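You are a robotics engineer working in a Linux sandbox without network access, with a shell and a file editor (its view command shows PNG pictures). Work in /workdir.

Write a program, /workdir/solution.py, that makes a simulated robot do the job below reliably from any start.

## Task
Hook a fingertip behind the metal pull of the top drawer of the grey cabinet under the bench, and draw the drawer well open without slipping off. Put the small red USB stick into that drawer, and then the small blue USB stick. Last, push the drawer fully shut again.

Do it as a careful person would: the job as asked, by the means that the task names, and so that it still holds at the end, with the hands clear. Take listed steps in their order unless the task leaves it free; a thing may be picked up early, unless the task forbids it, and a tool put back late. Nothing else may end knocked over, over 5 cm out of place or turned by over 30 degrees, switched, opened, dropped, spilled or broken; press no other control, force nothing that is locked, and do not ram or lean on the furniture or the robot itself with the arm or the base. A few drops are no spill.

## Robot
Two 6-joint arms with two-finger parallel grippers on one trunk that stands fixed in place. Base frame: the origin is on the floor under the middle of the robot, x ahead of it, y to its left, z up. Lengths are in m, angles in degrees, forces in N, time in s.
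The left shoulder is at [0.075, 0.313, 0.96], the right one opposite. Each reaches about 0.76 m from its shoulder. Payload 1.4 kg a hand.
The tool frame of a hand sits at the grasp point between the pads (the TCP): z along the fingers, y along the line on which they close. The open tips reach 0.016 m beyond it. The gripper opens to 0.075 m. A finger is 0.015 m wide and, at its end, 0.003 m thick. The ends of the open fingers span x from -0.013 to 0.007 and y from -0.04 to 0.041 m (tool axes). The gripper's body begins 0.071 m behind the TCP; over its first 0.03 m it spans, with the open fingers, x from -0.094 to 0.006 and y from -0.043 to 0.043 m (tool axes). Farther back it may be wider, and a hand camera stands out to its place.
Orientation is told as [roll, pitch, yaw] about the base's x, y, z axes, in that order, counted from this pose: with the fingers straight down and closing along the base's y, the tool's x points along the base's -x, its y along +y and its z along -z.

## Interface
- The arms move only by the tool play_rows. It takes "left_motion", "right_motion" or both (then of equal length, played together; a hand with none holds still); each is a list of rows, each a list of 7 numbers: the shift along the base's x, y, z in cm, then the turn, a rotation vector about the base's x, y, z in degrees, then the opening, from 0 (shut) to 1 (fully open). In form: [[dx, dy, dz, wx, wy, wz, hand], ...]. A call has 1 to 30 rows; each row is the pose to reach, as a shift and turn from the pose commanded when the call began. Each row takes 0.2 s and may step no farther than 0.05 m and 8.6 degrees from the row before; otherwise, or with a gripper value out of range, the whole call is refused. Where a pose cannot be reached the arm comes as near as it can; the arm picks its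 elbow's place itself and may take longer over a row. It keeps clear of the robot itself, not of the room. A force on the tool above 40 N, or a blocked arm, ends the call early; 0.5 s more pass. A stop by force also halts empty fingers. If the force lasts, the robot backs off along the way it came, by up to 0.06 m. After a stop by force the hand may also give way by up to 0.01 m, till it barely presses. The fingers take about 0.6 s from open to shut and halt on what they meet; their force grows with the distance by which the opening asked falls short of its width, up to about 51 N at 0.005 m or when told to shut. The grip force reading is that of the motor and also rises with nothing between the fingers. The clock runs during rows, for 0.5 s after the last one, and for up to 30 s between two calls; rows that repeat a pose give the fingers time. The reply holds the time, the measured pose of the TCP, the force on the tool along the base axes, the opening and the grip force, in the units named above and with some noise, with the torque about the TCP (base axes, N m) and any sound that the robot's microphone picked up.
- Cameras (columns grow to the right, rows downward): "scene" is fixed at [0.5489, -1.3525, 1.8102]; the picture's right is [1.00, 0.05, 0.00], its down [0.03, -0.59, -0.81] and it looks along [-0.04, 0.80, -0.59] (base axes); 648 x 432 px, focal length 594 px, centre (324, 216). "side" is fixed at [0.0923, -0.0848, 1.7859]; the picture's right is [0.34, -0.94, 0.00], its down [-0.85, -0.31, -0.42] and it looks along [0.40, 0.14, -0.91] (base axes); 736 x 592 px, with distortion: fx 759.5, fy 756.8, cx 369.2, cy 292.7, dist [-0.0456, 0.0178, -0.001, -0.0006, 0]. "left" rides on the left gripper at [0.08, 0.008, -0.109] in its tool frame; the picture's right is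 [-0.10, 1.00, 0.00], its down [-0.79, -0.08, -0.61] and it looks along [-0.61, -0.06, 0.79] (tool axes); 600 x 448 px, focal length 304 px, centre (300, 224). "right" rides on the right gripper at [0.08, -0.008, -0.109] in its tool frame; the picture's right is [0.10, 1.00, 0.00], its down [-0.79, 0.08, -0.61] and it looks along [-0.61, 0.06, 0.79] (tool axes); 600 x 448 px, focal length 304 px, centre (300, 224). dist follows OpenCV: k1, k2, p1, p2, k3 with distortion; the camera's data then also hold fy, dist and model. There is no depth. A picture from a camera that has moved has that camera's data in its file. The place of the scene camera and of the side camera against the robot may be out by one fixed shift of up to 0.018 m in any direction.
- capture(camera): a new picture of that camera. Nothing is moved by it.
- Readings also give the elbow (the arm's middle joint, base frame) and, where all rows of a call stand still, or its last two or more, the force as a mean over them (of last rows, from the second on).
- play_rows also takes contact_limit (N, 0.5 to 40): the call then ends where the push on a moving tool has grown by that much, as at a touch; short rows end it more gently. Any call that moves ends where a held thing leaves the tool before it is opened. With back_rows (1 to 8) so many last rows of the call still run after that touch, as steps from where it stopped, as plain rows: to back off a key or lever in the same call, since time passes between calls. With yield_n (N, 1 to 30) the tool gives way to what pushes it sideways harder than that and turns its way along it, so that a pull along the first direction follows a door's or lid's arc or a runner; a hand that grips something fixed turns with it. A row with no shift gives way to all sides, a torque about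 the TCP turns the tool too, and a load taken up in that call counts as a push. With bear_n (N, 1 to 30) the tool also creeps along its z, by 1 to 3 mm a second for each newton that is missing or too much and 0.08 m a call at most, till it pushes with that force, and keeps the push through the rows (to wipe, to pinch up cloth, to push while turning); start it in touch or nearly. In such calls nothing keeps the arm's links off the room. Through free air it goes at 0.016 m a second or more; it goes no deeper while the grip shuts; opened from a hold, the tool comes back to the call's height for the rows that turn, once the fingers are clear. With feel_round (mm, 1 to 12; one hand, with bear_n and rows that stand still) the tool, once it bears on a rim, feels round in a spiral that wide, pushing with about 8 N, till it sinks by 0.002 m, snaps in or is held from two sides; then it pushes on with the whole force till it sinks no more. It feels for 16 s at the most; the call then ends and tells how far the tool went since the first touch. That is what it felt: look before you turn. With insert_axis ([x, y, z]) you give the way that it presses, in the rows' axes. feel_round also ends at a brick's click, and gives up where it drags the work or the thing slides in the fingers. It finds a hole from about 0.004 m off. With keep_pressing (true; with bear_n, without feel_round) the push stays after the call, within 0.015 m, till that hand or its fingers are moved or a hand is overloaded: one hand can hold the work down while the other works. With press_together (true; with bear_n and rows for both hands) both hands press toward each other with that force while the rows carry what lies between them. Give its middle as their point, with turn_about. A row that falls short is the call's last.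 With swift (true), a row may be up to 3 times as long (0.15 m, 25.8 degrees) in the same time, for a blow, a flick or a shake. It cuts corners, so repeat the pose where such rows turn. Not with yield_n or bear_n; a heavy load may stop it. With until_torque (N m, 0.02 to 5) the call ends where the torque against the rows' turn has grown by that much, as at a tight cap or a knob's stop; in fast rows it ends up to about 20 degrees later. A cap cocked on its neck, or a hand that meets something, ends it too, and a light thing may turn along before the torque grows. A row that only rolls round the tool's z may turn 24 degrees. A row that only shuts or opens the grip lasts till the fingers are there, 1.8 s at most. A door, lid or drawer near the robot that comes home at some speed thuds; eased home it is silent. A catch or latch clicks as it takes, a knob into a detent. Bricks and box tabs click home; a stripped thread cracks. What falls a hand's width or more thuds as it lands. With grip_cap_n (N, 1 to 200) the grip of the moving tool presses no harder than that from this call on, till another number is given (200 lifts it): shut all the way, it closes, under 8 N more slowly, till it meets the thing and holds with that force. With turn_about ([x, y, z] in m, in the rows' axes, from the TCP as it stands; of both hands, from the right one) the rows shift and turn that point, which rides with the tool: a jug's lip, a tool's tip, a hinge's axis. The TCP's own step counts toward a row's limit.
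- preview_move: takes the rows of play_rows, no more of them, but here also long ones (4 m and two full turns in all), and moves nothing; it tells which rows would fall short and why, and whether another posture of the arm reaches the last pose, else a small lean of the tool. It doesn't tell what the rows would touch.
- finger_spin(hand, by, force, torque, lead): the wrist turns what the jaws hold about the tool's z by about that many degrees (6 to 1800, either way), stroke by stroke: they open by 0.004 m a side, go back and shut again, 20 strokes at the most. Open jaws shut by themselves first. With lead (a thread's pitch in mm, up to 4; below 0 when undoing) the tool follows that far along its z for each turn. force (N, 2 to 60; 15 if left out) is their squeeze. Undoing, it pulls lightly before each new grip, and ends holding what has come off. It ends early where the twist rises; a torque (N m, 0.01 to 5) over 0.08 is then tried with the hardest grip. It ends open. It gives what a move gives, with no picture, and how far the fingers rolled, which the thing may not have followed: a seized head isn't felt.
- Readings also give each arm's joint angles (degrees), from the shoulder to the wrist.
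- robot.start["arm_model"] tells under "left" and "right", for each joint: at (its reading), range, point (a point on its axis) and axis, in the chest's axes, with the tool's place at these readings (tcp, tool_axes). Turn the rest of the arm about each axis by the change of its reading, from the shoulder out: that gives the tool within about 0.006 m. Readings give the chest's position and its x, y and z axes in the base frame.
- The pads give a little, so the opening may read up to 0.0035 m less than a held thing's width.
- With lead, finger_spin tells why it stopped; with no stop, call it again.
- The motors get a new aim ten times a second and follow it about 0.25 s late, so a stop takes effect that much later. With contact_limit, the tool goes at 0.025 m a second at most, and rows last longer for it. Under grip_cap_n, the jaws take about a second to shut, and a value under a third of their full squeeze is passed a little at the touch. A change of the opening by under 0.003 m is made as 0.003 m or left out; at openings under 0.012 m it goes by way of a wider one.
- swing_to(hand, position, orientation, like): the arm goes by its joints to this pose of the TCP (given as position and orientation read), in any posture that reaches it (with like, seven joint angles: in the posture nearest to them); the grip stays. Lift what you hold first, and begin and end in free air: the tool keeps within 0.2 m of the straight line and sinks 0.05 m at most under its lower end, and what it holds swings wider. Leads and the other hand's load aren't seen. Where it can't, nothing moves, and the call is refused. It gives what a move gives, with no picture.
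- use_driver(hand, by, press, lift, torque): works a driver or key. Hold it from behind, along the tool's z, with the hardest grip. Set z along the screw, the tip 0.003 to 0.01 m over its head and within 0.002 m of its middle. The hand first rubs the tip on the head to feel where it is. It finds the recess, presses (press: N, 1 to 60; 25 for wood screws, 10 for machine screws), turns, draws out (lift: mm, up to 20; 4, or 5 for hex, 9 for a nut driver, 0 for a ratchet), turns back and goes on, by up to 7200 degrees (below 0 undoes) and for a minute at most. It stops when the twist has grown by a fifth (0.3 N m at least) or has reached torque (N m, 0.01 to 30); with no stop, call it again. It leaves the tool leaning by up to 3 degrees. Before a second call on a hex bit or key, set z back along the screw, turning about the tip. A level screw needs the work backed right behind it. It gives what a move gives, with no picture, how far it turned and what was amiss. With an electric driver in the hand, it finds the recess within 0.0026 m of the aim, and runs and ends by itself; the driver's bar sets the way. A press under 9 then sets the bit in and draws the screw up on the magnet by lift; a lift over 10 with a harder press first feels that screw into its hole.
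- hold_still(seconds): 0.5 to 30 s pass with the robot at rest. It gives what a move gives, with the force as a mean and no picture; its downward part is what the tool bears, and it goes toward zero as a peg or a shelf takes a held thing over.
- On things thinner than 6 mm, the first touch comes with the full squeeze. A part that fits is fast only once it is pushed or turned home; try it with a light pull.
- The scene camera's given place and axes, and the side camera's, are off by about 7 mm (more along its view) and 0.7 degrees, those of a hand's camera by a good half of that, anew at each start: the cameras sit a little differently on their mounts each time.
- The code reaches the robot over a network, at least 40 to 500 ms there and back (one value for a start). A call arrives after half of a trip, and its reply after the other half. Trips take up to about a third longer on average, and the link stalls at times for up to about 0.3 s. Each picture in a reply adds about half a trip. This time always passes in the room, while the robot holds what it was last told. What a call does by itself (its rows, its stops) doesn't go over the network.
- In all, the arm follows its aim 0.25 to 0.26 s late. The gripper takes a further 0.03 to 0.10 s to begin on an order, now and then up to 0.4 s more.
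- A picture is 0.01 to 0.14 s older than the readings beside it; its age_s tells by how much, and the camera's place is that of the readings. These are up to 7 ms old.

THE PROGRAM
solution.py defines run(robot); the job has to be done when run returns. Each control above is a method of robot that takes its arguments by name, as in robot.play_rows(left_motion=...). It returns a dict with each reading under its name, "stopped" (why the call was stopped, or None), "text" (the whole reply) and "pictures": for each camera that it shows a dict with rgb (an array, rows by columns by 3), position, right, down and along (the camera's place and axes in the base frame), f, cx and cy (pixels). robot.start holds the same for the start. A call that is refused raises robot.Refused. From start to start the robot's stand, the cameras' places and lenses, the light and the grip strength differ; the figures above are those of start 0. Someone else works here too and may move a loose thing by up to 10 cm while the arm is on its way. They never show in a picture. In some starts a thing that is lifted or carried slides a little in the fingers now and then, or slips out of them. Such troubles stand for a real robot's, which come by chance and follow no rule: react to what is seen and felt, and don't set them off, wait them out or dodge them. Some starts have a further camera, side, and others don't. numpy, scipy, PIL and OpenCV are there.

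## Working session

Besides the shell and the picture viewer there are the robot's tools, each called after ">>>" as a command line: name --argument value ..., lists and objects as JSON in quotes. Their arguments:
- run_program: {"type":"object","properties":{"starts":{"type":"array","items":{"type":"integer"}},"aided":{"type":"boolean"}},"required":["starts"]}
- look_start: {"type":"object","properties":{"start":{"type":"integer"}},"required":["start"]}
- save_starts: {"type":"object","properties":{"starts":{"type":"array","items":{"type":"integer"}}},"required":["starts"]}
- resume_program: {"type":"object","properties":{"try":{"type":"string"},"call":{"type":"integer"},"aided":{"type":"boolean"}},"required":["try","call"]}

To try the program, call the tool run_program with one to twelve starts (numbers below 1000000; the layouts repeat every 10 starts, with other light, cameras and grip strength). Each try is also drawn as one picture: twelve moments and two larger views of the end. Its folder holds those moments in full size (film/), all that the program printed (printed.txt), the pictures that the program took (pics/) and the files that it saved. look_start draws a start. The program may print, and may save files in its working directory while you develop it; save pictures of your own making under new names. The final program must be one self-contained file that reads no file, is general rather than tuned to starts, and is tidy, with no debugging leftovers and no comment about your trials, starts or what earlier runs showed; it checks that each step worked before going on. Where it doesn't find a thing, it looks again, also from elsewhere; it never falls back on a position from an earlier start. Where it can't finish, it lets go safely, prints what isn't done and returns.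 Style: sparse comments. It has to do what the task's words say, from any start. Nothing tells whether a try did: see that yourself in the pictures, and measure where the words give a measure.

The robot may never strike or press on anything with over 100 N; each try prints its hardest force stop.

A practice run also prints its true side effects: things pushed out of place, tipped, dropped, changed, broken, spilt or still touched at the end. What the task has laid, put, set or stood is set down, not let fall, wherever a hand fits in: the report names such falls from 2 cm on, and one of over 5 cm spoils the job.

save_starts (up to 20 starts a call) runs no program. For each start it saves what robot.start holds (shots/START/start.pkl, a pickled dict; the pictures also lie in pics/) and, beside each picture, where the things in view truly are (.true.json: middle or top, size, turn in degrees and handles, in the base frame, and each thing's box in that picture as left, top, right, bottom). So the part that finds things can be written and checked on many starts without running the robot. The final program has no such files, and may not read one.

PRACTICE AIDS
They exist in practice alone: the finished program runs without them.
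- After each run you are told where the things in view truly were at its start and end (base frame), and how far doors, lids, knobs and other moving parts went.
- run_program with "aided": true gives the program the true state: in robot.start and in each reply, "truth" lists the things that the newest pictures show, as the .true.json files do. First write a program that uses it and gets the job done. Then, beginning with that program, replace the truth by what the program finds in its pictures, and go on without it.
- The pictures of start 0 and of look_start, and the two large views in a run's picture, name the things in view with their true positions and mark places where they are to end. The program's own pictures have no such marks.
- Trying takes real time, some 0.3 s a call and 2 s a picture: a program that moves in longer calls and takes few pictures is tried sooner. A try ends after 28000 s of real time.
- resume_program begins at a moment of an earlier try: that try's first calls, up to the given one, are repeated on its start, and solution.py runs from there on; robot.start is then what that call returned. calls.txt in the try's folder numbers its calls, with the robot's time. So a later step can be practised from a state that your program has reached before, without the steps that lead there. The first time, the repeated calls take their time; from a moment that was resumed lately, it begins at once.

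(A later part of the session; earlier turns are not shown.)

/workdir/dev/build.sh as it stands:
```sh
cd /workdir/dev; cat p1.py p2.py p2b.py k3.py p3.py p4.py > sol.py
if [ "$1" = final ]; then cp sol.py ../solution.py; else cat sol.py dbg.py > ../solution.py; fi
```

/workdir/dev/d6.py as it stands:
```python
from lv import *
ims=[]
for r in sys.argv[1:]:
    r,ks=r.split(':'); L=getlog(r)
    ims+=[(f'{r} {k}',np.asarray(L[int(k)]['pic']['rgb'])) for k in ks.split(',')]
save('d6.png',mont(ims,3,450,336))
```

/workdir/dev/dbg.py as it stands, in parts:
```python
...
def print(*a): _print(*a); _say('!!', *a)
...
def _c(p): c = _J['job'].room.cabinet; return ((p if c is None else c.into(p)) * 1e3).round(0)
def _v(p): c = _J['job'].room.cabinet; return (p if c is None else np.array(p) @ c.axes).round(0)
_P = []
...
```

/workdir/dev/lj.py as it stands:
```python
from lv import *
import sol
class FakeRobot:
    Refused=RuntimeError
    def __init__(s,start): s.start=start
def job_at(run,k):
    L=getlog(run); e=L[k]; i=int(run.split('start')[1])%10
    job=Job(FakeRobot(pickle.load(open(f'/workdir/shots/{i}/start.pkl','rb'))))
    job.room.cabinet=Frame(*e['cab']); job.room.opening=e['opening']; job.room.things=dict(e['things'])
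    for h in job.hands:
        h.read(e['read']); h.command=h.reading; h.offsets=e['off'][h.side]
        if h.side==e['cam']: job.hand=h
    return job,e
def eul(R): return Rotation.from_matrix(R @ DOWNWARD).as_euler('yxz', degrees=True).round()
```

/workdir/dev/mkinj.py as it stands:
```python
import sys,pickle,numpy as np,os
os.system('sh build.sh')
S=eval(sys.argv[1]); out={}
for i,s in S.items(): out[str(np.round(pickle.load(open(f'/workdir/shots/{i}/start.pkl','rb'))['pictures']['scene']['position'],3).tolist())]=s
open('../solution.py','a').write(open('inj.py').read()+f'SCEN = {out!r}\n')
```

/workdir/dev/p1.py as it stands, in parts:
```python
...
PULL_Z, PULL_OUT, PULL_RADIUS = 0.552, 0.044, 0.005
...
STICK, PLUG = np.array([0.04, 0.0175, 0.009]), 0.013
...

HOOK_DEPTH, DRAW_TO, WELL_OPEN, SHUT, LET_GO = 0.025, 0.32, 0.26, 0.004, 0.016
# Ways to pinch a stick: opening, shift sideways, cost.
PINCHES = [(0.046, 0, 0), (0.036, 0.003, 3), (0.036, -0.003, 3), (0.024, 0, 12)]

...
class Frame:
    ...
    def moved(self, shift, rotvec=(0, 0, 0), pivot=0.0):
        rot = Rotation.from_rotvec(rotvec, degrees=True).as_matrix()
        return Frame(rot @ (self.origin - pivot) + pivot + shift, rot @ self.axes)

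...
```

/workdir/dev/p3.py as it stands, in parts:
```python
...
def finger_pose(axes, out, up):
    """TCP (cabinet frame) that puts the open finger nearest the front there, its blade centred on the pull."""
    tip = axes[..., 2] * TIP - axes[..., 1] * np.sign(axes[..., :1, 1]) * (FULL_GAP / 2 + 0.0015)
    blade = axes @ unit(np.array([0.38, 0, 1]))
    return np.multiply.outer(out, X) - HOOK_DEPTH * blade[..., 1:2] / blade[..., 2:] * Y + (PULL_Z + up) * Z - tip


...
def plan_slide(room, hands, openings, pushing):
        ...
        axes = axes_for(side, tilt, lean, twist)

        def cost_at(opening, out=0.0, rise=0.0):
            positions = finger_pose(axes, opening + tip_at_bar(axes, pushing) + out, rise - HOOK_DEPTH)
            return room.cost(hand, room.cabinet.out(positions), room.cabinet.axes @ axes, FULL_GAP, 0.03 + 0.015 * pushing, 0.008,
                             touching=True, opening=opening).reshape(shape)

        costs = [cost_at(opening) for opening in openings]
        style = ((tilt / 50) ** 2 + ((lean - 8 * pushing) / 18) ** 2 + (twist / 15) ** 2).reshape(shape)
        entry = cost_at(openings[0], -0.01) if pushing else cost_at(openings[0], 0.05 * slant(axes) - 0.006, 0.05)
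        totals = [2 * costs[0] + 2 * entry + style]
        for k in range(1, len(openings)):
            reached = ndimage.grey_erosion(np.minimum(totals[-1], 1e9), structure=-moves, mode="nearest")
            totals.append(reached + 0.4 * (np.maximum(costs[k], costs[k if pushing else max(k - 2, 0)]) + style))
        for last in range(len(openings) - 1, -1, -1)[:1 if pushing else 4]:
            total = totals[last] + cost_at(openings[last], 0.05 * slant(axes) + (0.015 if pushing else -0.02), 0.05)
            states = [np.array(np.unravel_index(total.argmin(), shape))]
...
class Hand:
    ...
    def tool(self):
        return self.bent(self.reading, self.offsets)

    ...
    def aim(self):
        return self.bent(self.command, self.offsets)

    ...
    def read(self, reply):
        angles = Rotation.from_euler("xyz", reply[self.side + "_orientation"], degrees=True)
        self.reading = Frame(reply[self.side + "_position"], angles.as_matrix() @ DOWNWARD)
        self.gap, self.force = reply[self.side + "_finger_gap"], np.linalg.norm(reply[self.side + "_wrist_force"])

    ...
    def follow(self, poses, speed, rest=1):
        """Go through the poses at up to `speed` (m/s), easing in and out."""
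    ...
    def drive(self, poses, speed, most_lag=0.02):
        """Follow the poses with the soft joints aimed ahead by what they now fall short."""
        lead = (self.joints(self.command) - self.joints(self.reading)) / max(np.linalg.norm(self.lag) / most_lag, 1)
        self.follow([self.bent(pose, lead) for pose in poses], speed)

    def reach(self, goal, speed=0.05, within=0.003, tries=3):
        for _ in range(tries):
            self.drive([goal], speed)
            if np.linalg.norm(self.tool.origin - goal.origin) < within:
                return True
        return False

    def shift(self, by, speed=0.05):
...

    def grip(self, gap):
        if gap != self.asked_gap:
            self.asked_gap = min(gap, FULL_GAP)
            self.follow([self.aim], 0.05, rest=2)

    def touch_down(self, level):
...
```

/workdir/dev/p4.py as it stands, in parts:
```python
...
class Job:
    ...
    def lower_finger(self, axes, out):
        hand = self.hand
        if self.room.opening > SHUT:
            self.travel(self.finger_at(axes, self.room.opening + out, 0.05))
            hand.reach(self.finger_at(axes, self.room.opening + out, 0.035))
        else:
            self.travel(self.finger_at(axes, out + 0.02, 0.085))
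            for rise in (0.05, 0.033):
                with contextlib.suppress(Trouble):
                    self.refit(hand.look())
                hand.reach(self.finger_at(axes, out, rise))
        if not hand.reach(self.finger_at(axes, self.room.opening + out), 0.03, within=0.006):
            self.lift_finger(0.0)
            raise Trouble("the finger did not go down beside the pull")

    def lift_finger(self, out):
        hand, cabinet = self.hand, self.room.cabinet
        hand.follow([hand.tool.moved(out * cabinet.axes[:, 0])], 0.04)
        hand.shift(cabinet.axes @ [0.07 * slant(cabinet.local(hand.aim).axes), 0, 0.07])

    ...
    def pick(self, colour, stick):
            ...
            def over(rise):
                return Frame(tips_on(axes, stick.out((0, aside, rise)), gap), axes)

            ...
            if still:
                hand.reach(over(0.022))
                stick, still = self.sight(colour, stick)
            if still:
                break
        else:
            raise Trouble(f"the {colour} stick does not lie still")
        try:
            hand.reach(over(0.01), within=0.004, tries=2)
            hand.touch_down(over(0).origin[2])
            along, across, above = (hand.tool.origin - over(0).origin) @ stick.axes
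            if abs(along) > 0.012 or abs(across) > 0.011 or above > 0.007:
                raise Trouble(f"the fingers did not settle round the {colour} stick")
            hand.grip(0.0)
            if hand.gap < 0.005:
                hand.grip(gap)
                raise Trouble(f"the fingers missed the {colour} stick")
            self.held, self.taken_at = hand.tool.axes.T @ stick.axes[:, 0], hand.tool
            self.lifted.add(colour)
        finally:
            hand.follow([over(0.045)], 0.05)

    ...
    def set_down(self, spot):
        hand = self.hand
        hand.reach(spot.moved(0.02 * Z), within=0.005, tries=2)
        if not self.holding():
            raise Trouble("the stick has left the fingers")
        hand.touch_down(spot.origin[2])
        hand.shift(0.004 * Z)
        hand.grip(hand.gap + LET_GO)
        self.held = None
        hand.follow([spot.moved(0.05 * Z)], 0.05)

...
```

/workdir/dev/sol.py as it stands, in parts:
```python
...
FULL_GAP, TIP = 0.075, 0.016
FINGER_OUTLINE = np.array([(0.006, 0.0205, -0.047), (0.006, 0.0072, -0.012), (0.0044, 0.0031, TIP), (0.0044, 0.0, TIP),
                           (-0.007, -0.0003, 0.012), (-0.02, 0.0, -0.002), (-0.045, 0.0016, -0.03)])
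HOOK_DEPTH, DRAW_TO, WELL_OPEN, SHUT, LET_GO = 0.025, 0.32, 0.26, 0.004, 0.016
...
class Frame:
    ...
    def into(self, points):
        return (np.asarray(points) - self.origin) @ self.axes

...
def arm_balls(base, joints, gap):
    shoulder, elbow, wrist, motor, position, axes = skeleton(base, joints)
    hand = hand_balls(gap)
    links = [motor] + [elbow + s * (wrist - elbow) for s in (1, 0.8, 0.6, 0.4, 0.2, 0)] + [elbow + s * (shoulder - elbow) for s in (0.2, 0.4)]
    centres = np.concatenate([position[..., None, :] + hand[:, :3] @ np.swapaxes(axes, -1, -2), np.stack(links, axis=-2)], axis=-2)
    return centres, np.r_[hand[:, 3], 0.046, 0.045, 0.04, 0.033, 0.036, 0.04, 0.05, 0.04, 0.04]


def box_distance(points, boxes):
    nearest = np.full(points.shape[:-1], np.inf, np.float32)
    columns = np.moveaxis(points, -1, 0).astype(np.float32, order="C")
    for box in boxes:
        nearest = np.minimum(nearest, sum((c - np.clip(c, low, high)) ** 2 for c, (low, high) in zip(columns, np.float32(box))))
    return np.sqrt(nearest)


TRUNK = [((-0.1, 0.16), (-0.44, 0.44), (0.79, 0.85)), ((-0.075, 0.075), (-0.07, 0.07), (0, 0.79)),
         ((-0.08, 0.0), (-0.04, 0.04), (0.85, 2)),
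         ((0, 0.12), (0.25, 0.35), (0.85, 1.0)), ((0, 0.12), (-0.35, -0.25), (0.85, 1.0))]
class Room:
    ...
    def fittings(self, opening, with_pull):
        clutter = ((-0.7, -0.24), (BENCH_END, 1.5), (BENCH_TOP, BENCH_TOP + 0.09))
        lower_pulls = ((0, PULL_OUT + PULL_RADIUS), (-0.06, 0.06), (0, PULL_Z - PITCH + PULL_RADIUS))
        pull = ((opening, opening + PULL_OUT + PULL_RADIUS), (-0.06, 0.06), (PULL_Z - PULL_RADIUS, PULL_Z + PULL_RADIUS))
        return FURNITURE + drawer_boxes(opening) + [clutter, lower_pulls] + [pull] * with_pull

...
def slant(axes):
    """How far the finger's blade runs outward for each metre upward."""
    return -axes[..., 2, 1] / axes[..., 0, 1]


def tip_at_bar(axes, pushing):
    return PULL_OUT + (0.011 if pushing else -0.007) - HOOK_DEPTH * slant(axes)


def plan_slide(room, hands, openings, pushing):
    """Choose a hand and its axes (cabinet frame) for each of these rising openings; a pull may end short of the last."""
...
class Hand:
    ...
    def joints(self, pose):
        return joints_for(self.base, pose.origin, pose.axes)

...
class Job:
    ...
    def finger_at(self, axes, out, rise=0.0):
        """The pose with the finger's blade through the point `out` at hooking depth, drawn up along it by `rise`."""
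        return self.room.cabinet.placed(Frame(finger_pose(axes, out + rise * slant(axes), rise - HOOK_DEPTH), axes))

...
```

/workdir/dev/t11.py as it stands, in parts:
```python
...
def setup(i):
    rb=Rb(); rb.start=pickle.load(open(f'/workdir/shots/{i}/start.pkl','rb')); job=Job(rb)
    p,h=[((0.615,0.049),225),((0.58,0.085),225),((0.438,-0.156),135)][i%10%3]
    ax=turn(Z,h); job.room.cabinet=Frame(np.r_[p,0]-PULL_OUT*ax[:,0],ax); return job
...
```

```bash
cd /workdir/dev && sed -i 's/return (p if c is None else np.array(p) @ c.axes)/return (np.array(p) if c is None else np.array(p) @ c.axes)/' dbg.py; grep -v "fit_cabinet\|mount_error\|plan_view" ../runs/017_start45/trace.txt | cut -c1-190 | sed -n '/only 0.14/,$p' | head -28;  grep -v "fit_cabinet\|mount_error\|plan_view\|stick inf" ../runs/017_start40/trace.txt | cut -c1-170 | sed -n '/Done: open/,/missed/p'; python d6.py 017_start40:13,14,15
```

```text
!! Trouble: the drawer came out only 0.14 m
  play 37 r look_f/trave p[267 40 837.] lag[-4 4 -7.][-0.2 0.6 1 -0.6 -0.4 -0.6] F[-1 -0 -2.] g75 
38 PIC 10 right ['view_drawer', 'look_from', 'look'] [0.1401, [0.541, -0.188, 0.744], [0.612, -0.117, 0.744]]
  calibrate [ 0.439 -0.154  0.552] [-0.2 -0.2  0.7 -1.2 -0.4 -1. ] op0.1386 
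  plan_slide left n11/11 [[20.0, -5.0, -80.0], [20.0, -5.0, -80.0], [20.0, -5.0, -80.0]] 
  play 39 r park/trave p[ -2 307 979.] lag[-4 -1 -1.][ 0.1 0.4 -0.2 -0.6 -0.4 0.3] F[-1 -2 2.] g75 
  play 40 l lower_/trave p[203 22 592.] lag[-3 -1 3.][ 0.2 -0.3 -0.1 0.3 -0.4 0 ] F[ 2 -1 3.] g75 
  play 41 l reach/drive p[204 22 575.] lag[-3 -2 4.][ 0.4 -0.6 0.2 -0 -0.5 0.1] F[4 1 2.] g75 
  play 42 l reach/drive p[196 23 544.] lag[-9 -1 10.][ 0.3 -1.3 0.3 -0.2 -0.6 0.2] F[ 4 -1 4.] g75 
  play 43 l reach/drive p[195 24 543.] lag[-15 0 14.][ 0.1 -1.7 -0.1 -0.3 -0.7 0.4] F[ 3 -1 6.] g75 
  play 44 l reach/drive p[195 23 543.] lag[-21 1 17.][ 0 -2.1 -0.5 -0.5 -0.8 0.4] F[4 0 9.] g75 
  play 45 l lower_/lift_ p[194 23 544.] lag[-1 -0 1.][ 0 -0.1 0.1 -0.1 -0.1 0.1] F[-0 -1 -0.] g75 
  play 46 l lower_/lift_ p[205 23 605.] lag[ 3 -0 -7.][ 0.1 1.3 -0.6 -0.2 -0.1 0.2] F[-2 -1 -3.] g75 
!! Trouble: the finger did not go down beside the pull
  play 47 l look_f/trave p[ 220 -102 794.] lag[ 1 1 -6.][-0.4 0.8 -0.1 -0.3 0.7 -0.3] F[-4 -1 -1.] g75 
48 PIC 11 left ['view_drawer', 'look_from', 'look'] [0.1401, [0.541, -0.188, 0.744], [0.612, -0.117, 0.744]]
  calibrate [ 0.44  -0.155  0.552] [ 1.6 -0.4  0.6 -1.1 -3.2  1.2] op0.1386 
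  plan_slide left n11/11 [[20.0, -5.0, -80.0], [20.0, -5.0, -80.0], [20.0, -5.0, -80.0]] 
  play 49 l lower_/trave p[205 23 593.] lag[-1 0 4.][ 0 -0.7 0.5 -0 -0.2 0.2] F[ 3 -2 3.] g75 
  play 50 l reach/drive p[204 23 574.] lag[-1 1 4.][-0 -0.8 0.6 -0.2 -0.2 -0.1] F[ 2 -1 3.] g75 
  play 51 l reach/drive p[196 23 543.] lag[-7 1 9.][-0.1 -1.4 0.5 -0.1 -0.3 -0.3] F[3 0 5.] g75 
  play 52 l reach/drive p[196 22 543.] lag[-13 1 13.][-0 -1.8 0.2 -0.2 -0.4 -0 ] F[2 0 8.] g75 
  play 53 l reach/drive p[195 22 543.] lag[-19 0 17.][ 0.1 -2.2 -0.3 -0.2 -0.6 0.3] F[ 5 0 10.] g75 
  play 54 l lower_/lift_ p[194 22 543.] lag[-2 -0 1.][-0 -0.1 -0.1 -0.1 0 0 ] F[-1 0 1.] g75 
  play 55 l lower_/lift_ p[206 22 607.] lag[ 4 -1 -6.][ 0.1 0.8 0.2 -0.8 -0 0.2] F[-2 -1 -4.] g75 
!! Trouble: the finger did not go down beside the pull
  play 56 l look_f/trave p[247 -95 790.] lag[ 1 1 -7.][-0.3 1 0 -0.7 0.6 -0.5] F[-3 -1 -1.] g75 
57 PIC 12 left ['view_drawer', 'look_from', 'look'] [0.14, [0.541, -0.188, 0.744], [0.612, -0.117, 0.744]]
!! Done: open the top drawer
53 PIC 11 scene ['views', '<genexpr>', 'fixed_views'] [0.3158, [0.647, 0.152, 0.744], [0.577, 0.223, 0.744]]
  fit_stick 0.37 [-52.2 -56.5 739.9] 0 
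  play 54 r look_f/trave p[ 60 -43 861.] lag[0 2 6.][-0.1 -0.7 0.1 0.2 -0.5 -0.3] F[ 7 -2 0.] g75 
55 PIC 12 right ['view_bench', 'look_from', 'look'] [0.3158, [0.647, 0.152, 0.744], [0.577, 0.223, 0.744]]
  fit_stick 0.28 [-62.5 -47.3 739.6] 1 
  plan_grasp left [-45. -12.  22.] 0.046 
  play 56 r park/trave p[621 59 979.] lag[-2 2 -1.][ 0.2 0.4 -0.3 -0.3 0.2 0.3] F[-2 2 2.] g75 
  play 57 l pick/grip p[ 47 -499 978.] lag[-1 1 -1.][ 0.1 0.1 0.1 -0.3 -0.2 -0.2] F[-1 2 1.] g46 
  play 58 l pick/trave p[-56 -55 813.] lag[-1 -3 4.][ 0.3 -0.9 0.7 0.1 -0.4 0.3] F[ 2 -4 2.] g46 
59 PIC 13 left ['pick', 'sight', 'look'] [0.3158, [0.647, 0.152, 0.744], [0.577, 0.223, 0.744]]
  fit_stick 0.99 [649.3 169.9 737.6] 45 
  play 60 l reach/drive p[-58 -52 784.] lag[-2 3 10.][ 0.1 -0.8 -0.5 0.5 -0.3 0.4] F[ 0 -0 3.] g46 
  play 61 l reach/drive p[-56 -56 777.] lag[-2 2 8.][ 0 -0.8 0 -0.2 -0.1 0.2] F[-1 0 2.] g46 
62 PIC 14 left ['pick', 'sight', 'look'] [0.3158, [0.647, 0.152, 0.744], [0.577, 0.223, 0.744]]
  fit_stick 3.35 [ -78.8 -153.5  733. ] 8 
  fit_stick 1.07 [650.4 170.6 737.2] 45 
  play 63 l reach/drive p[-56 -60 764.] lag[ 0 -1 6.][-0.1 -0.9 0.3 0.5 0.4 -0.1] F[ 3 -3 2.] g46 
  play 64 l reach/drive p[-58 -55 765.] lag[ 1 -0 5.][-0.1 -0.7 0.4 0.2 0.4 -0.2] F[ 3 -6 2.] g46 
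  play 65 l pick/touch p[-58 -55 763.] lag[0 0 6.][-0.1 -0.8 0.2 0.5 0.3 -0.2] F[ 2 -4 1.] g46 
  play 66 l pick/touch p[-58 -56 760.] lag[ 1 -1 6.][-0.1 -0.8 0.2 0.8 0.3 -0.3] F[ 3 -4 2.] g46 
  play 67 l pick/touch p[-58 -55 759.] lag[ 0 -0 8.][-0.1 -1.1 -0 1.3 0.4 -0.3] F[ 3 -4 4.] g46 
  play 68 l pick/touch p[-58 -55 759.] lag[ 0 -0 11.][-0.1 -1.4 0 1.6 0.4 -0.3] F[ 4 -6 4.] g46 
  play 69 l pick/touch p[-58 -55 758.] lag[ 1 -0 13.][-0.1 -1.8 0 1.9 0.5 -0.3] F[ 6 -8 6.] g46 
  play 70 l pick/grip p[-61 -50 762.] lag[-2 5 17.][-0.2 -1.7 0.1 -0 0.5 -0 ] F[ 1 -3 4.] g0 
  play 71 l pick/grip p[-60 -48 759.] lag[-1 6 14.][-0.2 -1.3 0.1 -0.6 0 -0.1] F[ 2 -2 3.] g46 
  play 72 l stow/pick p[-55 -57 790.] lag[ 3 -1 -11.][-0.1 1 0.3 -0.7 -0.3 0 ] F[-1 2 -3.] g46 
!! Trouble: the fingers missed the red stick
```

```bash
cd /workdir/dev && cat > d7.py <<'E'
from lj import *
job,e=job_at('017_start45',11); room=job.room; room.things={}
op=np.linspace(room.opening,DRAW_TO,11)
h,path=plan_slide(room,job.hands,op,False); job.hand=h
a=path[0]; print(a.round(2), slant(a), tip_at_bar(a,False))
out=min(0.022, tip_at_bar(a, False) - 0.008)
p=job.finger_at(a,room.opening+out); q=h.joints(p); print(room.cabinet.into(p.origin),q.round())
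c,r=arm_balls(h.base,q,h.gap); d=box_distance(c,TRUNK)-r; k=np.argsort(d)[:3]; print('trunk',k,d[k],c[k],len(r))
d=box_distance(room.cabinet.into(c),room.fittings(room.opening,False))-r;k=np.argsort(d)[:6]; print('room',k,d[k],room.cabinet.into(c[k]))
print(room.cabinet.into(p.out((FINGER_OUTLINE+FULL_GAP/2*Y)*[1,-np.sign(a[0,1]),1]))-[room.opening,0,0])
E
python d7.py; ls ../runs/017_start45/film; sed -n 42,45p ../runs/017_start45/calls.txt;  sed -n 51,54p ../runs/017_start45/calls.txt; sed -n 60,63p ../runs/017_start45/calls.txt
```

```text
[[-0.13  0.98 -0.14]
 [ 0.93  0.17  0.32]
 [ 0.34 -0.09 -0.94]] 0.0888383171825409 0.03477904207043647
[0.201 0.023 0.539] [-42.  86.  68.  19. -19. -97.]
trunk [49 48 46] [0.06  0.104 0.111] [[0.192 0.181 0.971]
 [0.231 0.145 0.975]
 [0.286 0.095 0.934]] 50
room [ 8 10  6 22  2  4] [0.009 0.01  0.013 0.015 0.016 0.017] [[ 0.159 -0.003  0.582]
 [ 0.161 -0.012  0.601]
 [ 0.16   0.007  0.565]
 [ 0.167 -0.046  0.584]
 [ 0.16   0.015  0.538]
 [ 0.16   0.014  0.55 ]]
[[ 0.011  0.003  0.59 ]
 [ 0.02   0.017  0.556]
 [ 0.02   0.025  0.529]
 [ 0.023  0.025  0.528]
 [ 0.025  0.013  0.528]
 [ 0.029 -0.003  0.537]
 [ 0.034 -0.036  0.555]]
00_0s.png
01_15s.png
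02_28s.png
03_41s.png
04_52s.png
05_65s.png
06_90s.png
07_103s.png
08_118s.png
09_134s.png
10_150s.png
11_159s.png
42 101.1 s play_rows
43 102.8 s play_rows
44 104.5 s play_rows
45 106.7 s play_rows
51 122.7 s play_rows
52 124.5 s play_rows
53 126.2 s play_rows
54 128.4 s play_rows
60 144.3 s play_rows
61 146.1 s play_rows
62 147.8 s play_rows
63 150.0 s play_rows
```

```bash
cd /workdir/dev && python - <<'E'
s=open('p3.py').read()
s=s.replace('''    return np.multiply.outer(out, X) - HOOK_DEPTH * blade[..., 1:2] / blade[..., 2:] * Y + (PULL_Z + up) * Z - tip
''','''    aside = HOOK_DEPTH * blade[..., 1:2] / blade[..., 2:] * (Y - axes[..., 1:2, 1] / axes[..., :1, 1] * X)
    return np.multiply.outer(out, X) + (PULL_Z + up) * Z - aside - tip
''')
s=s.replace("(twist / 15) ** 2","(twist / 9) ** 2")
s=s.replace('''    def reach(self, goal, speed=0.05, within=0.003, tries=3):
        for _ in range(tries):
            self.drive([goal], speed)
            if np.linalg.norm(self.tool.origin - goal.origin) < within:
                return True
        return False
''','''    def reach(self, goal, speed=0.05, within=0.004):
        """Go to the goal, correcting once; returns the distance left."""
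        for _ in range(2):
            self.drive([goal], speed)
            left = np.linalg.norm(self.tool.origin - goal.origin)
            if left < within:
                break
        return left
''')
s=s.replace('''    def grip(self, gap):
        if gap != self.asked_gap:
            self.asked_gap = min(gap, FULL_GAP)
            self.follow([self.aim], 0.05, rest=2)
''','''    def grip(self, gap, sink=0.0):
        if gap != self.asked_gap:
            self.asked_gap = min(gap, FULL_GAP)
            self.follow([self.aim.moved(-sink * Z)], 0.05, rest=2)
''')
open('p3.py','w').write(s)
s=open('p4.py').read()
s=s.replace("if not hand.reach(self.finger_at(axes, self.room.opening + out), 0.03, within=0.006):","if hand.reach(self.finger_at(axes, self.room.opening + out), 0.03, within=0.006) > 0.01:")
s=s.replace("hand.reach(over(0.01), within=0.004, tries=2)","hand.reach(over(0.01))")
s=s.replace("hand.reach(spot.moved(0.02 * Z), within=0.005, tries=2)","hand.reach(spot.moved(0.02 * Z), within=0.006)")
s=s.replace('''            hand.grip(0.0)
''','''            hand.grip(NARROW, abs(axes[2, 1]) * (gap - STICK[1]) / 2)
            hand.grip(0.0)
''')
open('p4.py','w').write(s)
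s=open('p1.py').read()
s=s.replace("HOOK_DEPTH, DRAW_TO, WELL_OPEN, SHUT, LET_GO = 0.025, 0.32, 0.26, 0.004, 0.016\n","HOOK_DEPTH, DRAW_TO, WELL_OPEN, SHUT = 0.025, 0.33, 0.27, 0.004\nNARROW, LET_GO = 0.025, 0.016\n").replace("(0.024, 0, 12)","(NARROW, 0, 12)")
open('p1.py','w').write(s)
E
sh build.sh; cat > d8.py <<'E'
from lj import *
from t11 import setup
for i in (0,1,2):
  job=setup(i); room=job.room
  for D in (0.33,0.35):
    for push in (False,True):
        room.opening=D*push
        op=np.linspace(0,D,18)
        try: h,path=plan_slide(room,job.hands,op,push)
        except Trouble: print(i,D,push,'none'); continue
        job.hand=h; o=op[len(path)-1]
        q=np.array([h.joints(job.finger_at(path[-1],o+tip_at_bar(path[-1],push)+0.015*push,r)) for r in (0,0.07)]); c,r=arm_balls(h.base,q,0.075)
        print(i,D,push,h.side,len(path),h.joints(job.finger_at(path[0],tip_at_bar(path[0],push))).round(),q[0].round(),'trunk',(box_distance(c,TRUNK)-r).min(axis=1))
E
python d8.py
```

```text
0 0.33 False left 18 [-30. 109.  31. -16.   6.  33.] [-62.  98.  38.   0.  13. -11.] trunk [0.019 0.052]
0 0.33 True left 18 [-31. 105.  38. -16.   4.  27.] [-64.  98.  38.  -0.   8.  -8.] trunk [0.011 0.042]
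0 0.35 False left 18 [-30. 109.  31. -16.   6.  33.] [-63.  98.  38.   0.  10. -15.] trunk [0.016 0.052]
0 0.35 True left 18 [-31. 105.  38. -16.   4.  27.] [-64.  98.  38.  -1.   2. -14.] trunk [0.013 0.05 ]
1 0.33 False left 18 [-31.  99.  42.   1.  18.  28.] [-64.  94.  40.  19.  15. -14.] trunk [0.024 0.045]
1 0.33 True left 18 [-33.  98.  44.   1.  18.  26.] [-66.  94.  38.  20.  11. -18.] trunk [0.014 0.037]
1 0.35 False left 18 [-31.  99.  42.   1.  18.  28.] [-65.  93.  41.  18.  11. -17.] trunk [0.022 0.045]
1 0.35 True left 18 [-33.  98.  44.   1.  18.  26.] [-67.  94.  38.  19.   8. -21.] trunk [0.011 0.037]
2 0.33 False left 18 [-52. 101.  44.  -6.  -5.  84.] [-37.  83. 115. -21. -44. 101.] trunk [0.027 0.009]
2 0.33 True left 18 [-49.  98.  52.  -8.   6. -93.] [-38.  80. 115. -10. -18. -83.] trunk [0.024 0.016]
2 0.35 False left 18 [-52. 101.  44.  -6.  -5.  84.] [-36.  83. 116. -16. -45. 103.] trunk [0.025 0.011]
2 0.35 True left 18 [-49.  98.  52.  -8.   6. -93.] [-35.  84. 116. -12. -23. -79.] trunk [0.024 0.013]
```

```bash
cd /workdir/dev && grep -h plan_slide ../runs/015_start[258]/trace.txt | cut -c1-30; sed -i 's/\[0.07 \* slant(cabinet.local(hand.aim).axes), 0, 0.07\]/[0.06 * slant(cabinet.local(hand.aim).axes), 0, 0.06]/' p4.py; python mkinj.py "{40:dict(noside=1,put=('red',-0.085,0.02,0)), 42:dict(blind=1,put=('blue',-0.06,-0.08,0)), 43:dict(blind=1,drop=[1,1]), 44:dict(blind=1,put=('red',-0.07,-0.123,0),cutpull=[10]), 45:dict(noside=1,put=('blue',-0.06,-0.24,0),cutpull=[2,8],cutpush=[15])}"
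```

```text
  plan_slide right n18/18 [[10
  plan_slide right n17/17 [[0.
  plan_slide right n18/18 [[10
  plan_slide right n17/17 [[0.
  plan_slide right n17/17 [[10
  plan_slide right n17/17 [[0.
```

>>> run_program --starts '[40,42,43,44,45]' --aided true

```text
start 40: the program ran to its end; ended at 291 s after 147 calls; force stops 0; side effects: none; picture: runs/018_start40/film.png
truly, at the start (base frame, m): top parts cabinet drawer middle [0.743, 0.177, 0.536], slid to 0.0 (shut 0.0, open 0.375); usb stick middle [0.647, 0.152, 0.744], turned -45.0 degrees; usb stick middle [0.577, 0.223, 0.744], turned -45.0 degrees
truly, at the end (base frame, m): top parts cabinet drawer middle [0.743, 0.177, 0.536], slid to -0.0 (shut 0.0, open 0.375); usb stick middle [0.714, 0.239, 0.52], turned -130.0 degrees; usb stick middle [0.769, 0.177, 0.52], turned -99.0 degrees
truly, parts that move: top parts cabinet drawer slides from 0 (shut) to 375 (open) mm: 0 at the start, 0 to 316.4 on the way, -0 at the end; second parts cabinet drawer slides from 0 (shut) to 375 (open) mm: 0 at the start, 0 to 0 on the way, 0 at the end; third parts cabinet drawer slides from 0 (shut) to 375 (open) mm: 0 at the start, 0 to 0 on the way, 0 at the end; fourth parts cabinet drawer slides from 0 (shut) to 375 (open) mm: 0 at the start, 0 to 0 on the way, 0 at the end; fifth parts cabinet drawer slides from 0 (shut) to 375 (open) mm: 0 at the start, 0 to 0 on the way, 0 at the end
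scenario {'noside': 1, 'put': ('red', -0.085, 0.02, 0)}
Done: find the cabinet
Done: open the top drawer
put
Done: put the red stick in
Done: put the blue stick in
sound 141 heard click
Done: shut the drawer

start 42: the program ran to its end; ended at 314 s after 149 calls; force stops 0; side effects: none; picture: runs/018_start42/film.png
truly, at the start (base frame, m): top parts cabinet drawer middle [0.566, -0.283, 0.536], slid to 0.0 (shut 0.0, open 0.375); usb stick middle [0.541, -0.188, 0.744], turned -135.0 degrees; usb stick middle [0.612, -0.117, 0.744], turned -135.0 degrees; screwdriver middle [0.633, -0.442, 0.751], turned -133.0 degrees; coin cell middle [0.503, -0.532, 0.752], turned -135.0 degrees
truly, at the end (base frame, m): top parts cabinet drawer middle [0.566, -0.283, 0.536], slid to -0.0 (shut 0.0, open 0.375); usb stick middle [0.602, -0.269, 0.52], turned -60.0 degrees; usb stick middle [0.533, -0.357, 0.52], turned -166.0 degrees; coin cell middle [0.503, -0.532, 0.752], turned -135.0 degrees; screwdriver middle [0.633, -0.442, 0.751], turned -133.0 degrees
truly, parts that move: top parts cabinet drawer slides from 0 (shut) to 375 (open) mm: 0 at the start, 0 to 310.8 on the way, -0 at the end; second parts cabinet drawer slides from 0 (shut) to 375 (open) mm: 0 at the start, 0 to 0 on the way, 0 at the end; third parts cabinet drawer slides from 0 (shut) to 375 (open) mm: 0 at the start, 0 to 0 on the way, 0 at the end; fourth parts cabinet drawer slides from 0 (shut) to 375 (open) mm: 0 at the start, 0 to 0 on the way, 0 at the end; fifth parts cabinet drawer slides from 0 (shut) to 375 (open) mm: 0 at the start, 0 to 0 on the way, 0 at the end
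scenario {'blind': 1, 'put': ('blue', -0.06, -0.08, 0)}
Done: find the cabinet
Done: open the top drawer
Trouble: the fingers did not settle round the blue stick
Done: put the red stick in
Done: put the blue stick in
sound 141 heard click
Done: shut the drawer

start 43: the program ran to its end; ended at 245 s after 118 calls; force stops 0; side effects: stick was dropped, not set down; stick was dropped, not set down; usb stick was let fall 22 cm into its place; usb stick was let fall 23 cm into its place; picture: runs/018_start43/film.png
truly, at the start (base frame, m): top parts cabinet drawer middle [0.743, 0.177, 0.536], slid to 0.0 (shut 0.0, open 0.375); usb stick middle [0.647, 0.153, 0.744], turned -45.0 degrees; usb stick middle [0.577, 0.223, 0.744], turned -45.0 degrees
truly, at the end (base frame, m): top parts cabinet drawer middle [0.743, 0.177, 0.536], slid to -0.0 (shut 0.0, open 0.375); usb stick middle [0.673, 0.279, 0.52], turned 155.0 degrees; usb stick middle [0.708, 0.236, 0.52], turned -132.0 degrees
truly, parts that move: top parts cabinet drawer slides from 0 (shut) to 375 (open) mm: 0 at the start, 0 to 323.7 on the way, -0 at the end; second parts cabinet drawer slides from 0 (shut) to 375 (open) mm: 0 at the start, 0 to 0 on the way, 0 at the end; third parts cabinet drawer slides from 0 (shut) to 375 (open) mm: 0 at the start, 0 to 0 on the way, 0 at the end; fourth parts cabinet drawer slides from 0 (shut) to 375 (open) mm: 0 at the start, 0 to 0 on the way, 0 at the end; fifth parts cabinet drawer slides from 0 (shut) to 375 (open) mm: 0 at the start, 0 to 0 on the way, 0 at the end
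scenario {'blind': 1, 'drop': [1, 1]}
Done: find the cabinet
Done: open the top drawer
sound 57 heard thud
Trouble: injected drop
Done: put the red stick in
sound 90 heard thud
Trouble: injected drop
Done: put the blue stick in
sound 111 heard click
Done: shut the drawer

start 44: the program ran to its end; ended at 423 s after 189 calls; force stops 0; side effects: none; picture: runs/018_start44/film.png
truly, at the start (base frame, m): top parts cabinet drawer middle [0.707, 0.213, 0.536], slid to 0.0 (shut 0.0, open 0.375); usb stick middle [0.612, 0.188, 0.744], turned -45.0 degrees; usb stick middle [0.541, 0.259, 0.744], turned -45.0 degrees
truly, at the end (base frame, m): top parts cabinet drawer middle [0.707, 0.213, 0.536], slid to -0.0 (shut 0.0, open 0.375); usb stick middle [0.663, 0.272, 0.52], turned -112.0 degrees; usb stick middle [0.714, 0.217, 0.52], turned -94.0 degrees
truly, parts that move: top parts cabinet drawer slides from 0 (shut) to 375 (open) mm: 0 at the start, 0 to 322.8 on the way, -0 at the end; second parts cabinet drawer slides from 0 (shut) to 375 (open) mm: 0 at the start, 0 to 0 on the way, 0 at the end; third parts cabinet drawer slides from 0 (shut) to 375 (open) mm: 0 at the start, 0 to 0 on the way, 0 at the end; fourth parts cabinet drawer slides from 0 (shut) to 375 (open) mm: 0 at the start, 0 to 0 on the way, 0 at the end; fifth parts cabinet drawer slides from 0 (shut) to 375 (open) mm: 0 at the start, 0 to 0 on the way, 0 at the end
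scenario {'blind': 1, 'put': ('red', -0.07, -0.123, 0), 'cutpull': [10]}
Done: find the cabinet
Trouble: the drawer came out only 0.17 m
Done: open the top drawer
put
Done: put the red stick in
Done: put the blue stick in
sound 182 heard click
Done: shut the drawer

start 45: the program ran to its end; ended at 426 s after 198 calls; force stops 0; side effects: none; picture: runs/018_start45/film.png
truly, at the start (base frame, m): top parts cabinet drawer middle [0.566, -0.283, 0.536], slid to 0.0 (shut 0.0, open 0.375); usb stick middle [0.541, -0.188, 0.744], turned -135.0 degrees; usb stick middle [0.612, -0.117, 0.744], turned -135.0 degrees; coin cell middle [0.503, -0.532, 0.752], turned -135.0 degrees; solid state drive middle [0.258, -0.782, 0.743], turned -130.0 degrees; memory stick middle [0.396, -0.757, 0.742], turned -135.0 degrees; spare motherboard middle [0.559, -0.604, 0.76], turned -135.0 degrees; solid state drive middle [0.203, -0.879, 0.743], turned -141.0 degrees; thumb screw middle [0.42, -0.839, 0.75], turned 155.0 degrees; processor middle [0.59, -0.626, 0.753], turned -135.0 degrees; processor middle [0.481, -0.792, 0.742], turned -123.0 degrees
truly, at the end (base frame, m): top parts cabinet drawer middle [0.566, -0.283, 0.536], slid to -0.0 (shut 0.0, open 0.375); usb stick middle [0.635, -0.249, 0.52], turned -88.0 degrees; usb stick middle [0.518, -0.357, 0.52], turned -33.0 degrees; coin cell middle [0.503, -0.532, 0.752], turned -135.0 degrees; screwdriver middle [0.633, -0.442, 0.751], turned -133.0 degrees
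truly, parts that move: top parts cabinet drawer slides from 0 (shut) to 375 (open) mm: 0 at the start, 0 to 326.7 on the way, -0 at the end; second parts cabinet drawer slides from 0 (shut) to 375 (open) mm: 0 at the start, 0 to 0 on the way, 0 at the end; third parts cabinet drawer slides from 0 (shut) to 375 (open) mm: 0 at the start, 0 to 0 on the way, 0 at the end; fourth parts cabinet drawer slides from 0 (shut) to 375 (open) mm: 0 at the start, 0 to 0 on the way, 0 at the end; fifth parts cabinet drawer slides from 0 (shut) to 375 (open) mm: 0 at the start, 0 to 0 on the way, 0 at the end
scenario {'noside': 1, 'put': ('blue', -0.06, -0.24, 0), 'cutpull': [2, 8], 'cutpush': [15]}
Done: find the cabinet
Trouble: the drawer came out only 0.00 m
Trouble: the drawer came out only 0.13 m
Done: open the top drawer
put
Done: put the red stick in
Done: put the blue stick in
Trouble: injected
sound 190 heard click
Done: shut the drawer
```

```bash
cd /workdir/dev && python sm.py 018 | cut -c1-150; grep -v "fit_cabinet\|mount_error\|plan_view\|stick inf" ../runs/018_start42/trace.txt | cut -c1-160 | sed -n '/Done: find/,/settle/p'; grep -h "plan_grasp\|pick/grip.*g[12]" ../runs/018_start4[045]/trace.txt | cut -c1-130
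```

```text
018_start40 F 19 121 set_do/touch | lag 16 134 reach/drive | moved [(59, [-74.0, 17.0])] | gaps [17, 18, 23, 25] [" {'noside': 1, 'put': ('red', -0.08
018_start42 F 17 144 shut_d/drive | lag 10 57 look_f/trave | moved [] | gaps [17, 25] [" {'blind': 1, 'put': ('blue', -0.06, -0.08, 0)}", ' the finger
018_start43 F 19 111 slide_/drive | lag 11 116 look_f/trave | moved [(40, [-56.0, 36.0])] | gaps [0, 17, 25] [" {'blind': 1, 'drop': [1, 1]}", ' heard
018_start44 F 12 26 slide_/drive | lag 11 187 look_f/trave | moved [(92, [-63.0, -121.0])] | gaps [17, 23, 25] [" {'blind': 1, 'put': ('red', -0.07, -
018_start45 F 20 161 set_do/touch | lag 11 129 stow/stow | moved [(91, [-45.0, -239.0]), (99, [-119.0, -59.0])] | gaps [17, 23, 25] [" {'noside': 1, '
!! Done: find the cabinet
  plan_slide left n18/18 [[-10.0, 40.0, 90.0], [-10.0, 25.0, 90.0], [-10.0, 10.0, 90.0], [-20.0, 10.0, 90.0], [-40.0, 10.0, 90.0]] 
  play 15 r park/trave p[ -3 299 977.] lag[-0 -2 -3.][ 0.7 0.8 0.1 -0.2 -0.5 1 ] F[ 0 -2 -2.] g75 
  play 16 l lower_/trave p[ 281 -297 787.] lag[ 4 -1 2.][ 0.4 -0.5 0.4 0.3 0 -0.1] F[2 2 2.] g75 
  play 17 l lower_/trave p[137 -10 604.] lag[-3 -1 5.][ 0.1 -0.7 0.1 0.2 0.1 -0.3] F[ 0 -0 2.] g75 
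18 PIC 6 left ['lower_finger', 'look', 'capture'] [0.0, [0.541, -0.188, 0.744], [0.612, -0.117, 0.744]]
  calibrate [ 0.431 -0.159  0.552] [ 0.1  0.7 -0.6  1.8  0.3 -1.2] op0.0000 
  play 19 l reach/drive p[ 91 -9 565.] lag[-3 -0 6.][ 0.2 -0.9 0.6 -0.4 -0.3 -0.3] F[ 3 -1 4.] g75 
20 PIC 7 left ['lower_finger', 'look', 'capture'] [0.0, [0.541, -0.188, 0.744], [0.612, -0.117, 0.744]]
  calibrate [ 0.43  -0.16   0.552] [ 0.1  0.8 -0.7  1.8  0.2 -1.1] op0.0000 
  play 21 l reach/drive p[ 76 -8 548.] lag[-4 1 8.][ 0.1 -1 0.7 -0.7 -0.4 -0.1] F[ 3 -0 4.] g75 
  play 22 l reach/drive p[ 48 -7 513.] lag[-5 2 6.][-0.1 -0.5 -0.1 -0.1 -0.2 -0.3] F[ 5 -0 6.] g75 
  play 23 l slide_/drive p[ 65 -9 522.] lag[-16 2 13.][-0 0.1 -1.3 -2.6 0.2 -0.1] F[-6 0 -3.] g75 
  play 24 l slide_/drive p[ 86 -8 530.] lag[-31 3 24.][ 0.1 -0.7 -1.1 -4.9 0.2 0.8] F[-6 -0 -2.] g75 
  play 25 l slide_/drive p[108 -8 533.] lag[-47 4 32.][ 0.2 -1.4 -1.5 -6.5 0.4 1.3] F[-5 -1 0.] g75 
  play 26 l slide_/drive p[158 -7 535.] lag[-59 6 31.][ 0.1 -2 -1.6 -7.5 0.8 1.4] F[-6 1 1.] g75 
  play 27 l slide_/drive p[238 -9 530.] lag[-46 6 12.][-0 -1.1 -1.5 -5.7 0.7 1.1] F[-3 0 -0.] g75 
  play 28 l slide_/drive p[318 -7 532.] lag[-34 2 7.][-0.1 -0.8 -1.2 -4.3 0.9 0.7] F[-3 1 -3.] g75 
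  play 29 l slide_/drive p[390 2 537.] lag[-44 -4 7.][-0.5 -1.8 -1.2 -5.9 0.1 -0.3] F[-4 1 2.] g75 
  play 30 l open_d/lift_ p[386 1 537.] lag[ 2 -1 -0.][ 0.4 0.1 0.3 -0.1 -0.1 0.3] F[ 1 -0 -1.] g75 
  play 31 l open_d/lift_ p[399 2 595.] lag[ 2 1 -3.][-0.2 0.7 -0.2 -0.4 0.1 -0.5] F[-0 1 -3.] g75 
  play 32 l look_f/trave p[240 -42 800.] lag[-3 0 -1.][ 0.3 0.4 -0.6 0.2 -0.7 0.4] F[-3 0 -3.] g75 
33 PIC 8 left ['look_from', 'look', 'capture'] [0.3102, [0.541, -0.188, 0.744], [0.612, -0.117, 0.744]]
  calibrate [ 0.43  -0.159  0.552] [ 0.1  0.8 -0.4  1.5 -0.  -1.2] op0.3067 
!! Done: open the top drawer
34 PIC 9 scene ['<genexpr>', 'fixed_views', 'capture'] [0.3102, [0.541, -0.188, 0.744], [0.612, -0.117, 0.744]]
  play 35 l look_f/trave p[ 38 -63 949.] lag[-2 2 5.][-0.1 -0.1 -0.9 0.5 -0.5 0.3] F[ 6 -0 -1.] g75 
36 PIC 10 left ['look_from', 'look', 'capture'] [0.3102, [0.541, -0.188, 0.744], [0.612, -0.117, 0.744]]
  fit_stick 0.43 [ -61.1 -156.7  738.7] 0 
  play 37 l look_f/trave p[ 22 -120 856.] lag[-1 3 6.][-0.2 -0.8 0.2 0.1 -0.5 -0.3] F[ 5 -1 2.] g75 
38 PIC 11 left ['look_from', 'look', 'capture'] [0.3102, [0.541, -0.188, 0.744], [0.612, -0.117, 0.744]]
  fit_stick 0.48 [ -60.1 -155.9  737.5] 180 
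  fit_stick 0.62 [-60.2 -55.9 739.4] 0 
  plan_grasp right [-20.   0. -45.] 0.046 
  play 39 l park/trave p[ 305 -354 934.] lag[-2 -0 -4.][-0.2 0.6 0 -0.5 0.2 0.2] F[-4 -2 1.] g75 
  play 40 l park/trave p[ 568 -266 978.] lag[-0 -2 -2.][-0.1 0.3 0.2 -0.6 0.2 0.4] F[-2 -3 0.] g75 
  play 41 r pick/grip p[ 0 295 977.] lag[-1 -2 -1.][ 0.4 0.6 -0.2 -0.2 -0 0.5] F[-1 -1 -0.] g46 
  play 42 r pick/trave p[ -41 -126 804.] lag[ 1 -0 3.][-0 -2.1 3.7 -1.7 0.4 -0.3] F[1 3 1.] g46 
43 PIC 12 right ['sight', 'look', 'capture'] [0.3102, [0.541, -0.188, 0.744], [0.612, -0.117, 0.744]]
  fit_stick 0.55 [-59.4 -61.5 736.8] 180 
  fit_stick 0.63 [ 617.5 -117.6  738.4] 134 
  play 44 r reach/drive p[ -40 -127 766.] lag[ 0 3 -4.][-0.3 -0.7 2.4 -1.1 0.7 -0.5] F[-3 -4 -2.] g46 
  play 45 r reach/drive p[ -41 -133 776.] lag[-1 1 -1.][-0.3 -2.1 4.5 -2.4 0.4 -0.5] F[1 1 0.] g46 
46 PIC 13 right ['sight', 'look', 'capture'] [0.3102, [0.541, -0.188, 0.744], [0.612, -0.117, 0.744]]
  fit_stick 0.64 [-60.1 -60.3 736.5] 179 
  fit_stick 0.90 [ 618.1 -118.2  737.4] 134 
  play 47 r reach/drive p[ -41 -133 766.] lag[-2 -0 4.][-0.2 -2.6 4.4 -2.5 0.3 -0.4] F[-1 -3 2.] g46 
  play 48 r reach/drive p[ -41 -134 766.] lag[-3 -3 9.][-0.1 -2.3 2.7 -1.6 0.1 -0.3] F[1 3 2.] g46 
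  play 49 r pick/touch p[ -41 -134 765.] lag[-3 -3 11.][-0.1 -2.2 2.1 -1.1 0.1 -0.3] F[1 3 3.] g46 
  play 50 r pick/touch p[ -42 -135 765.] lag[-3 -4 14.][-0.1 -0.7 -1.8 1 0.1 -0.3] F[-2 -1 2.] g46 
  play 51 r pick/touch p[ -42 -136 765.] lag[-4 -5 17.][-0.1 -2.7 1.7 -0.9 0 -0.3] F[-2 -2 5.] g46 
  play 52 r stow/pick p[ -39 -125 791.] lag[ 1 3 -2.][-0 -0.5 1.4 -0.1 -0.1 0 ] F[0 1 1.] g46 
!! Trouble: the fingers did not settle round the blue stick
  plan_grasp left [-45. -12.  13.] 0.046 
  play 44 l pick/grip p[-59 -52 758.] lag[-1 3 13.][-0.1 -1.5 0.3 -0.1 0.2 -0.2] F[ 2 -4 4.] g25 
  play 45 l pick/grip p[-59 -51 758.] lag[-2 4 14.][-0.1 -1.5 0.3 -0.3 0.1 -0.1] F[ 3 -4 4.] g18 
  plan_grasp left [-45.  -8.   6.] 0.046 
  play 74 l pick/grip p[-79 18 758.] lag[-2 1 13.][ 0.1 -1.5 0.5 0.4 -0.2 0.1] F[ 4 -8 3.] g25 
  play 75 l pick/grip p[-81 21 759.] lag[-4 5 15.][ 0.1 -1.3 0.3 -0.7 0.1 0 ] F[-3 4 2.] g17 
  plan_grasp left [-20.  -0.  46.] 0.046 
  play 108 l pick/grip p[ -60 -152 756.] lag[-3 1 13.][ 0.1 -1.5 -0.1 0.7 0.3 0.1] F[ 0 -2 4.] g25 
  play 109 l pick/grip p[ -60 -154 755.] lag[-3 -1 13.][ 0.2 -1.4 -0.2 1.2 0.5 0.2] F[ 1 -3 4.] g17 
  plan_grasp left [-20.   0.  46.] 0.046 
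  play 71 l pick/grip p[-54 -65 755.] lag[-2 0 13.][ 0.1 -1.3 -0.1 0.9 0.1 0.5] F[0 0 3.] g25 
  play 72 l pick/grip p[-55 -64 756.] lag[-2 2 13.][ 0.1 -1.3 -0.2 0.7 0.2 0.3] F[-1 1 3.] g17 
  plan_grasp left [-20.   0.  42.] 0.036 
  play 110 l pick/grip p[ -70 -119 755.] lag[-3 1 15.][ 0.3 -1.5 -0.6 1.4 -0.3 0.6] F[-0 1 5.] g25 
  play 111 l pick/grip p[ -71 -119 755.] lag[-4 1 15.][ 0.2 -1.6 -0.4 1.2 0 0.4] F[-2 1 3.] g17 
  plan_grasp left [-10.   0.  45.] 0.046 
  play 150 l pick/grip p[ -60 -154 755.] lag[-3 0 14.][ 0.2 -1.8 0.2 0.7 -0 0.5] F[-2 3 4.] g25 
  play 151 l pick/grip p[ -60 -154 755.] lag[-3 0 13.][ 0.2 -1.8 0.3 0.6 0 0.5] F[-0 -1 5.] g17 
  plan_grasp right [-45.  12. -13.] 0.046 
  play 74 r pick/grip p[ -62 -141 759.] lag[-0 -2 14.][ 0.2 -1.8 0.5 0.4 -0.4 0.1] F[2 4 5.] g25 
  play 75 r pick/grip p[ -63 -143 760.] lag[-1 -4 15.][ 0.3 -1.7 0.1 0.5 -0.7 0.2] F[3 5 6.] g17 
  plan_grasp right [-15.  -0. -45.] 0.046 
  plan_grasp right [-25.   4. -45.] 0.046 
  play 112 r pick/grip p[-130 -47 757.] lag[-1 3 14.][-0.1 -1.6 -0.1 1.9 -0.5 -0.5] F[ 0 -0 5.] g25 
  play 113 r pick/grip p[-130 -47 757.] lag[-1 3 14.][-0 -1.6 -0.1 1.9 -0.7 -0.3] F[2 3 4.] g17 
  plan_grasp right [-45.   8.  -5.] 0.046 
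  play 147 r pick/grip p[ -58 -238 759.] lag[ 0 -4 15.][ 0.1 -1.7 0.6 -0.1 0.1 0.2] F[-0 -2 4.] g25 
  play 148 r pick/grip p[ -58 -239 760.] lag[-0 -5 16.][ 0.2 -1.8 1 -0.6 -0.1 0.2] F[1 4 2.] g17 
```

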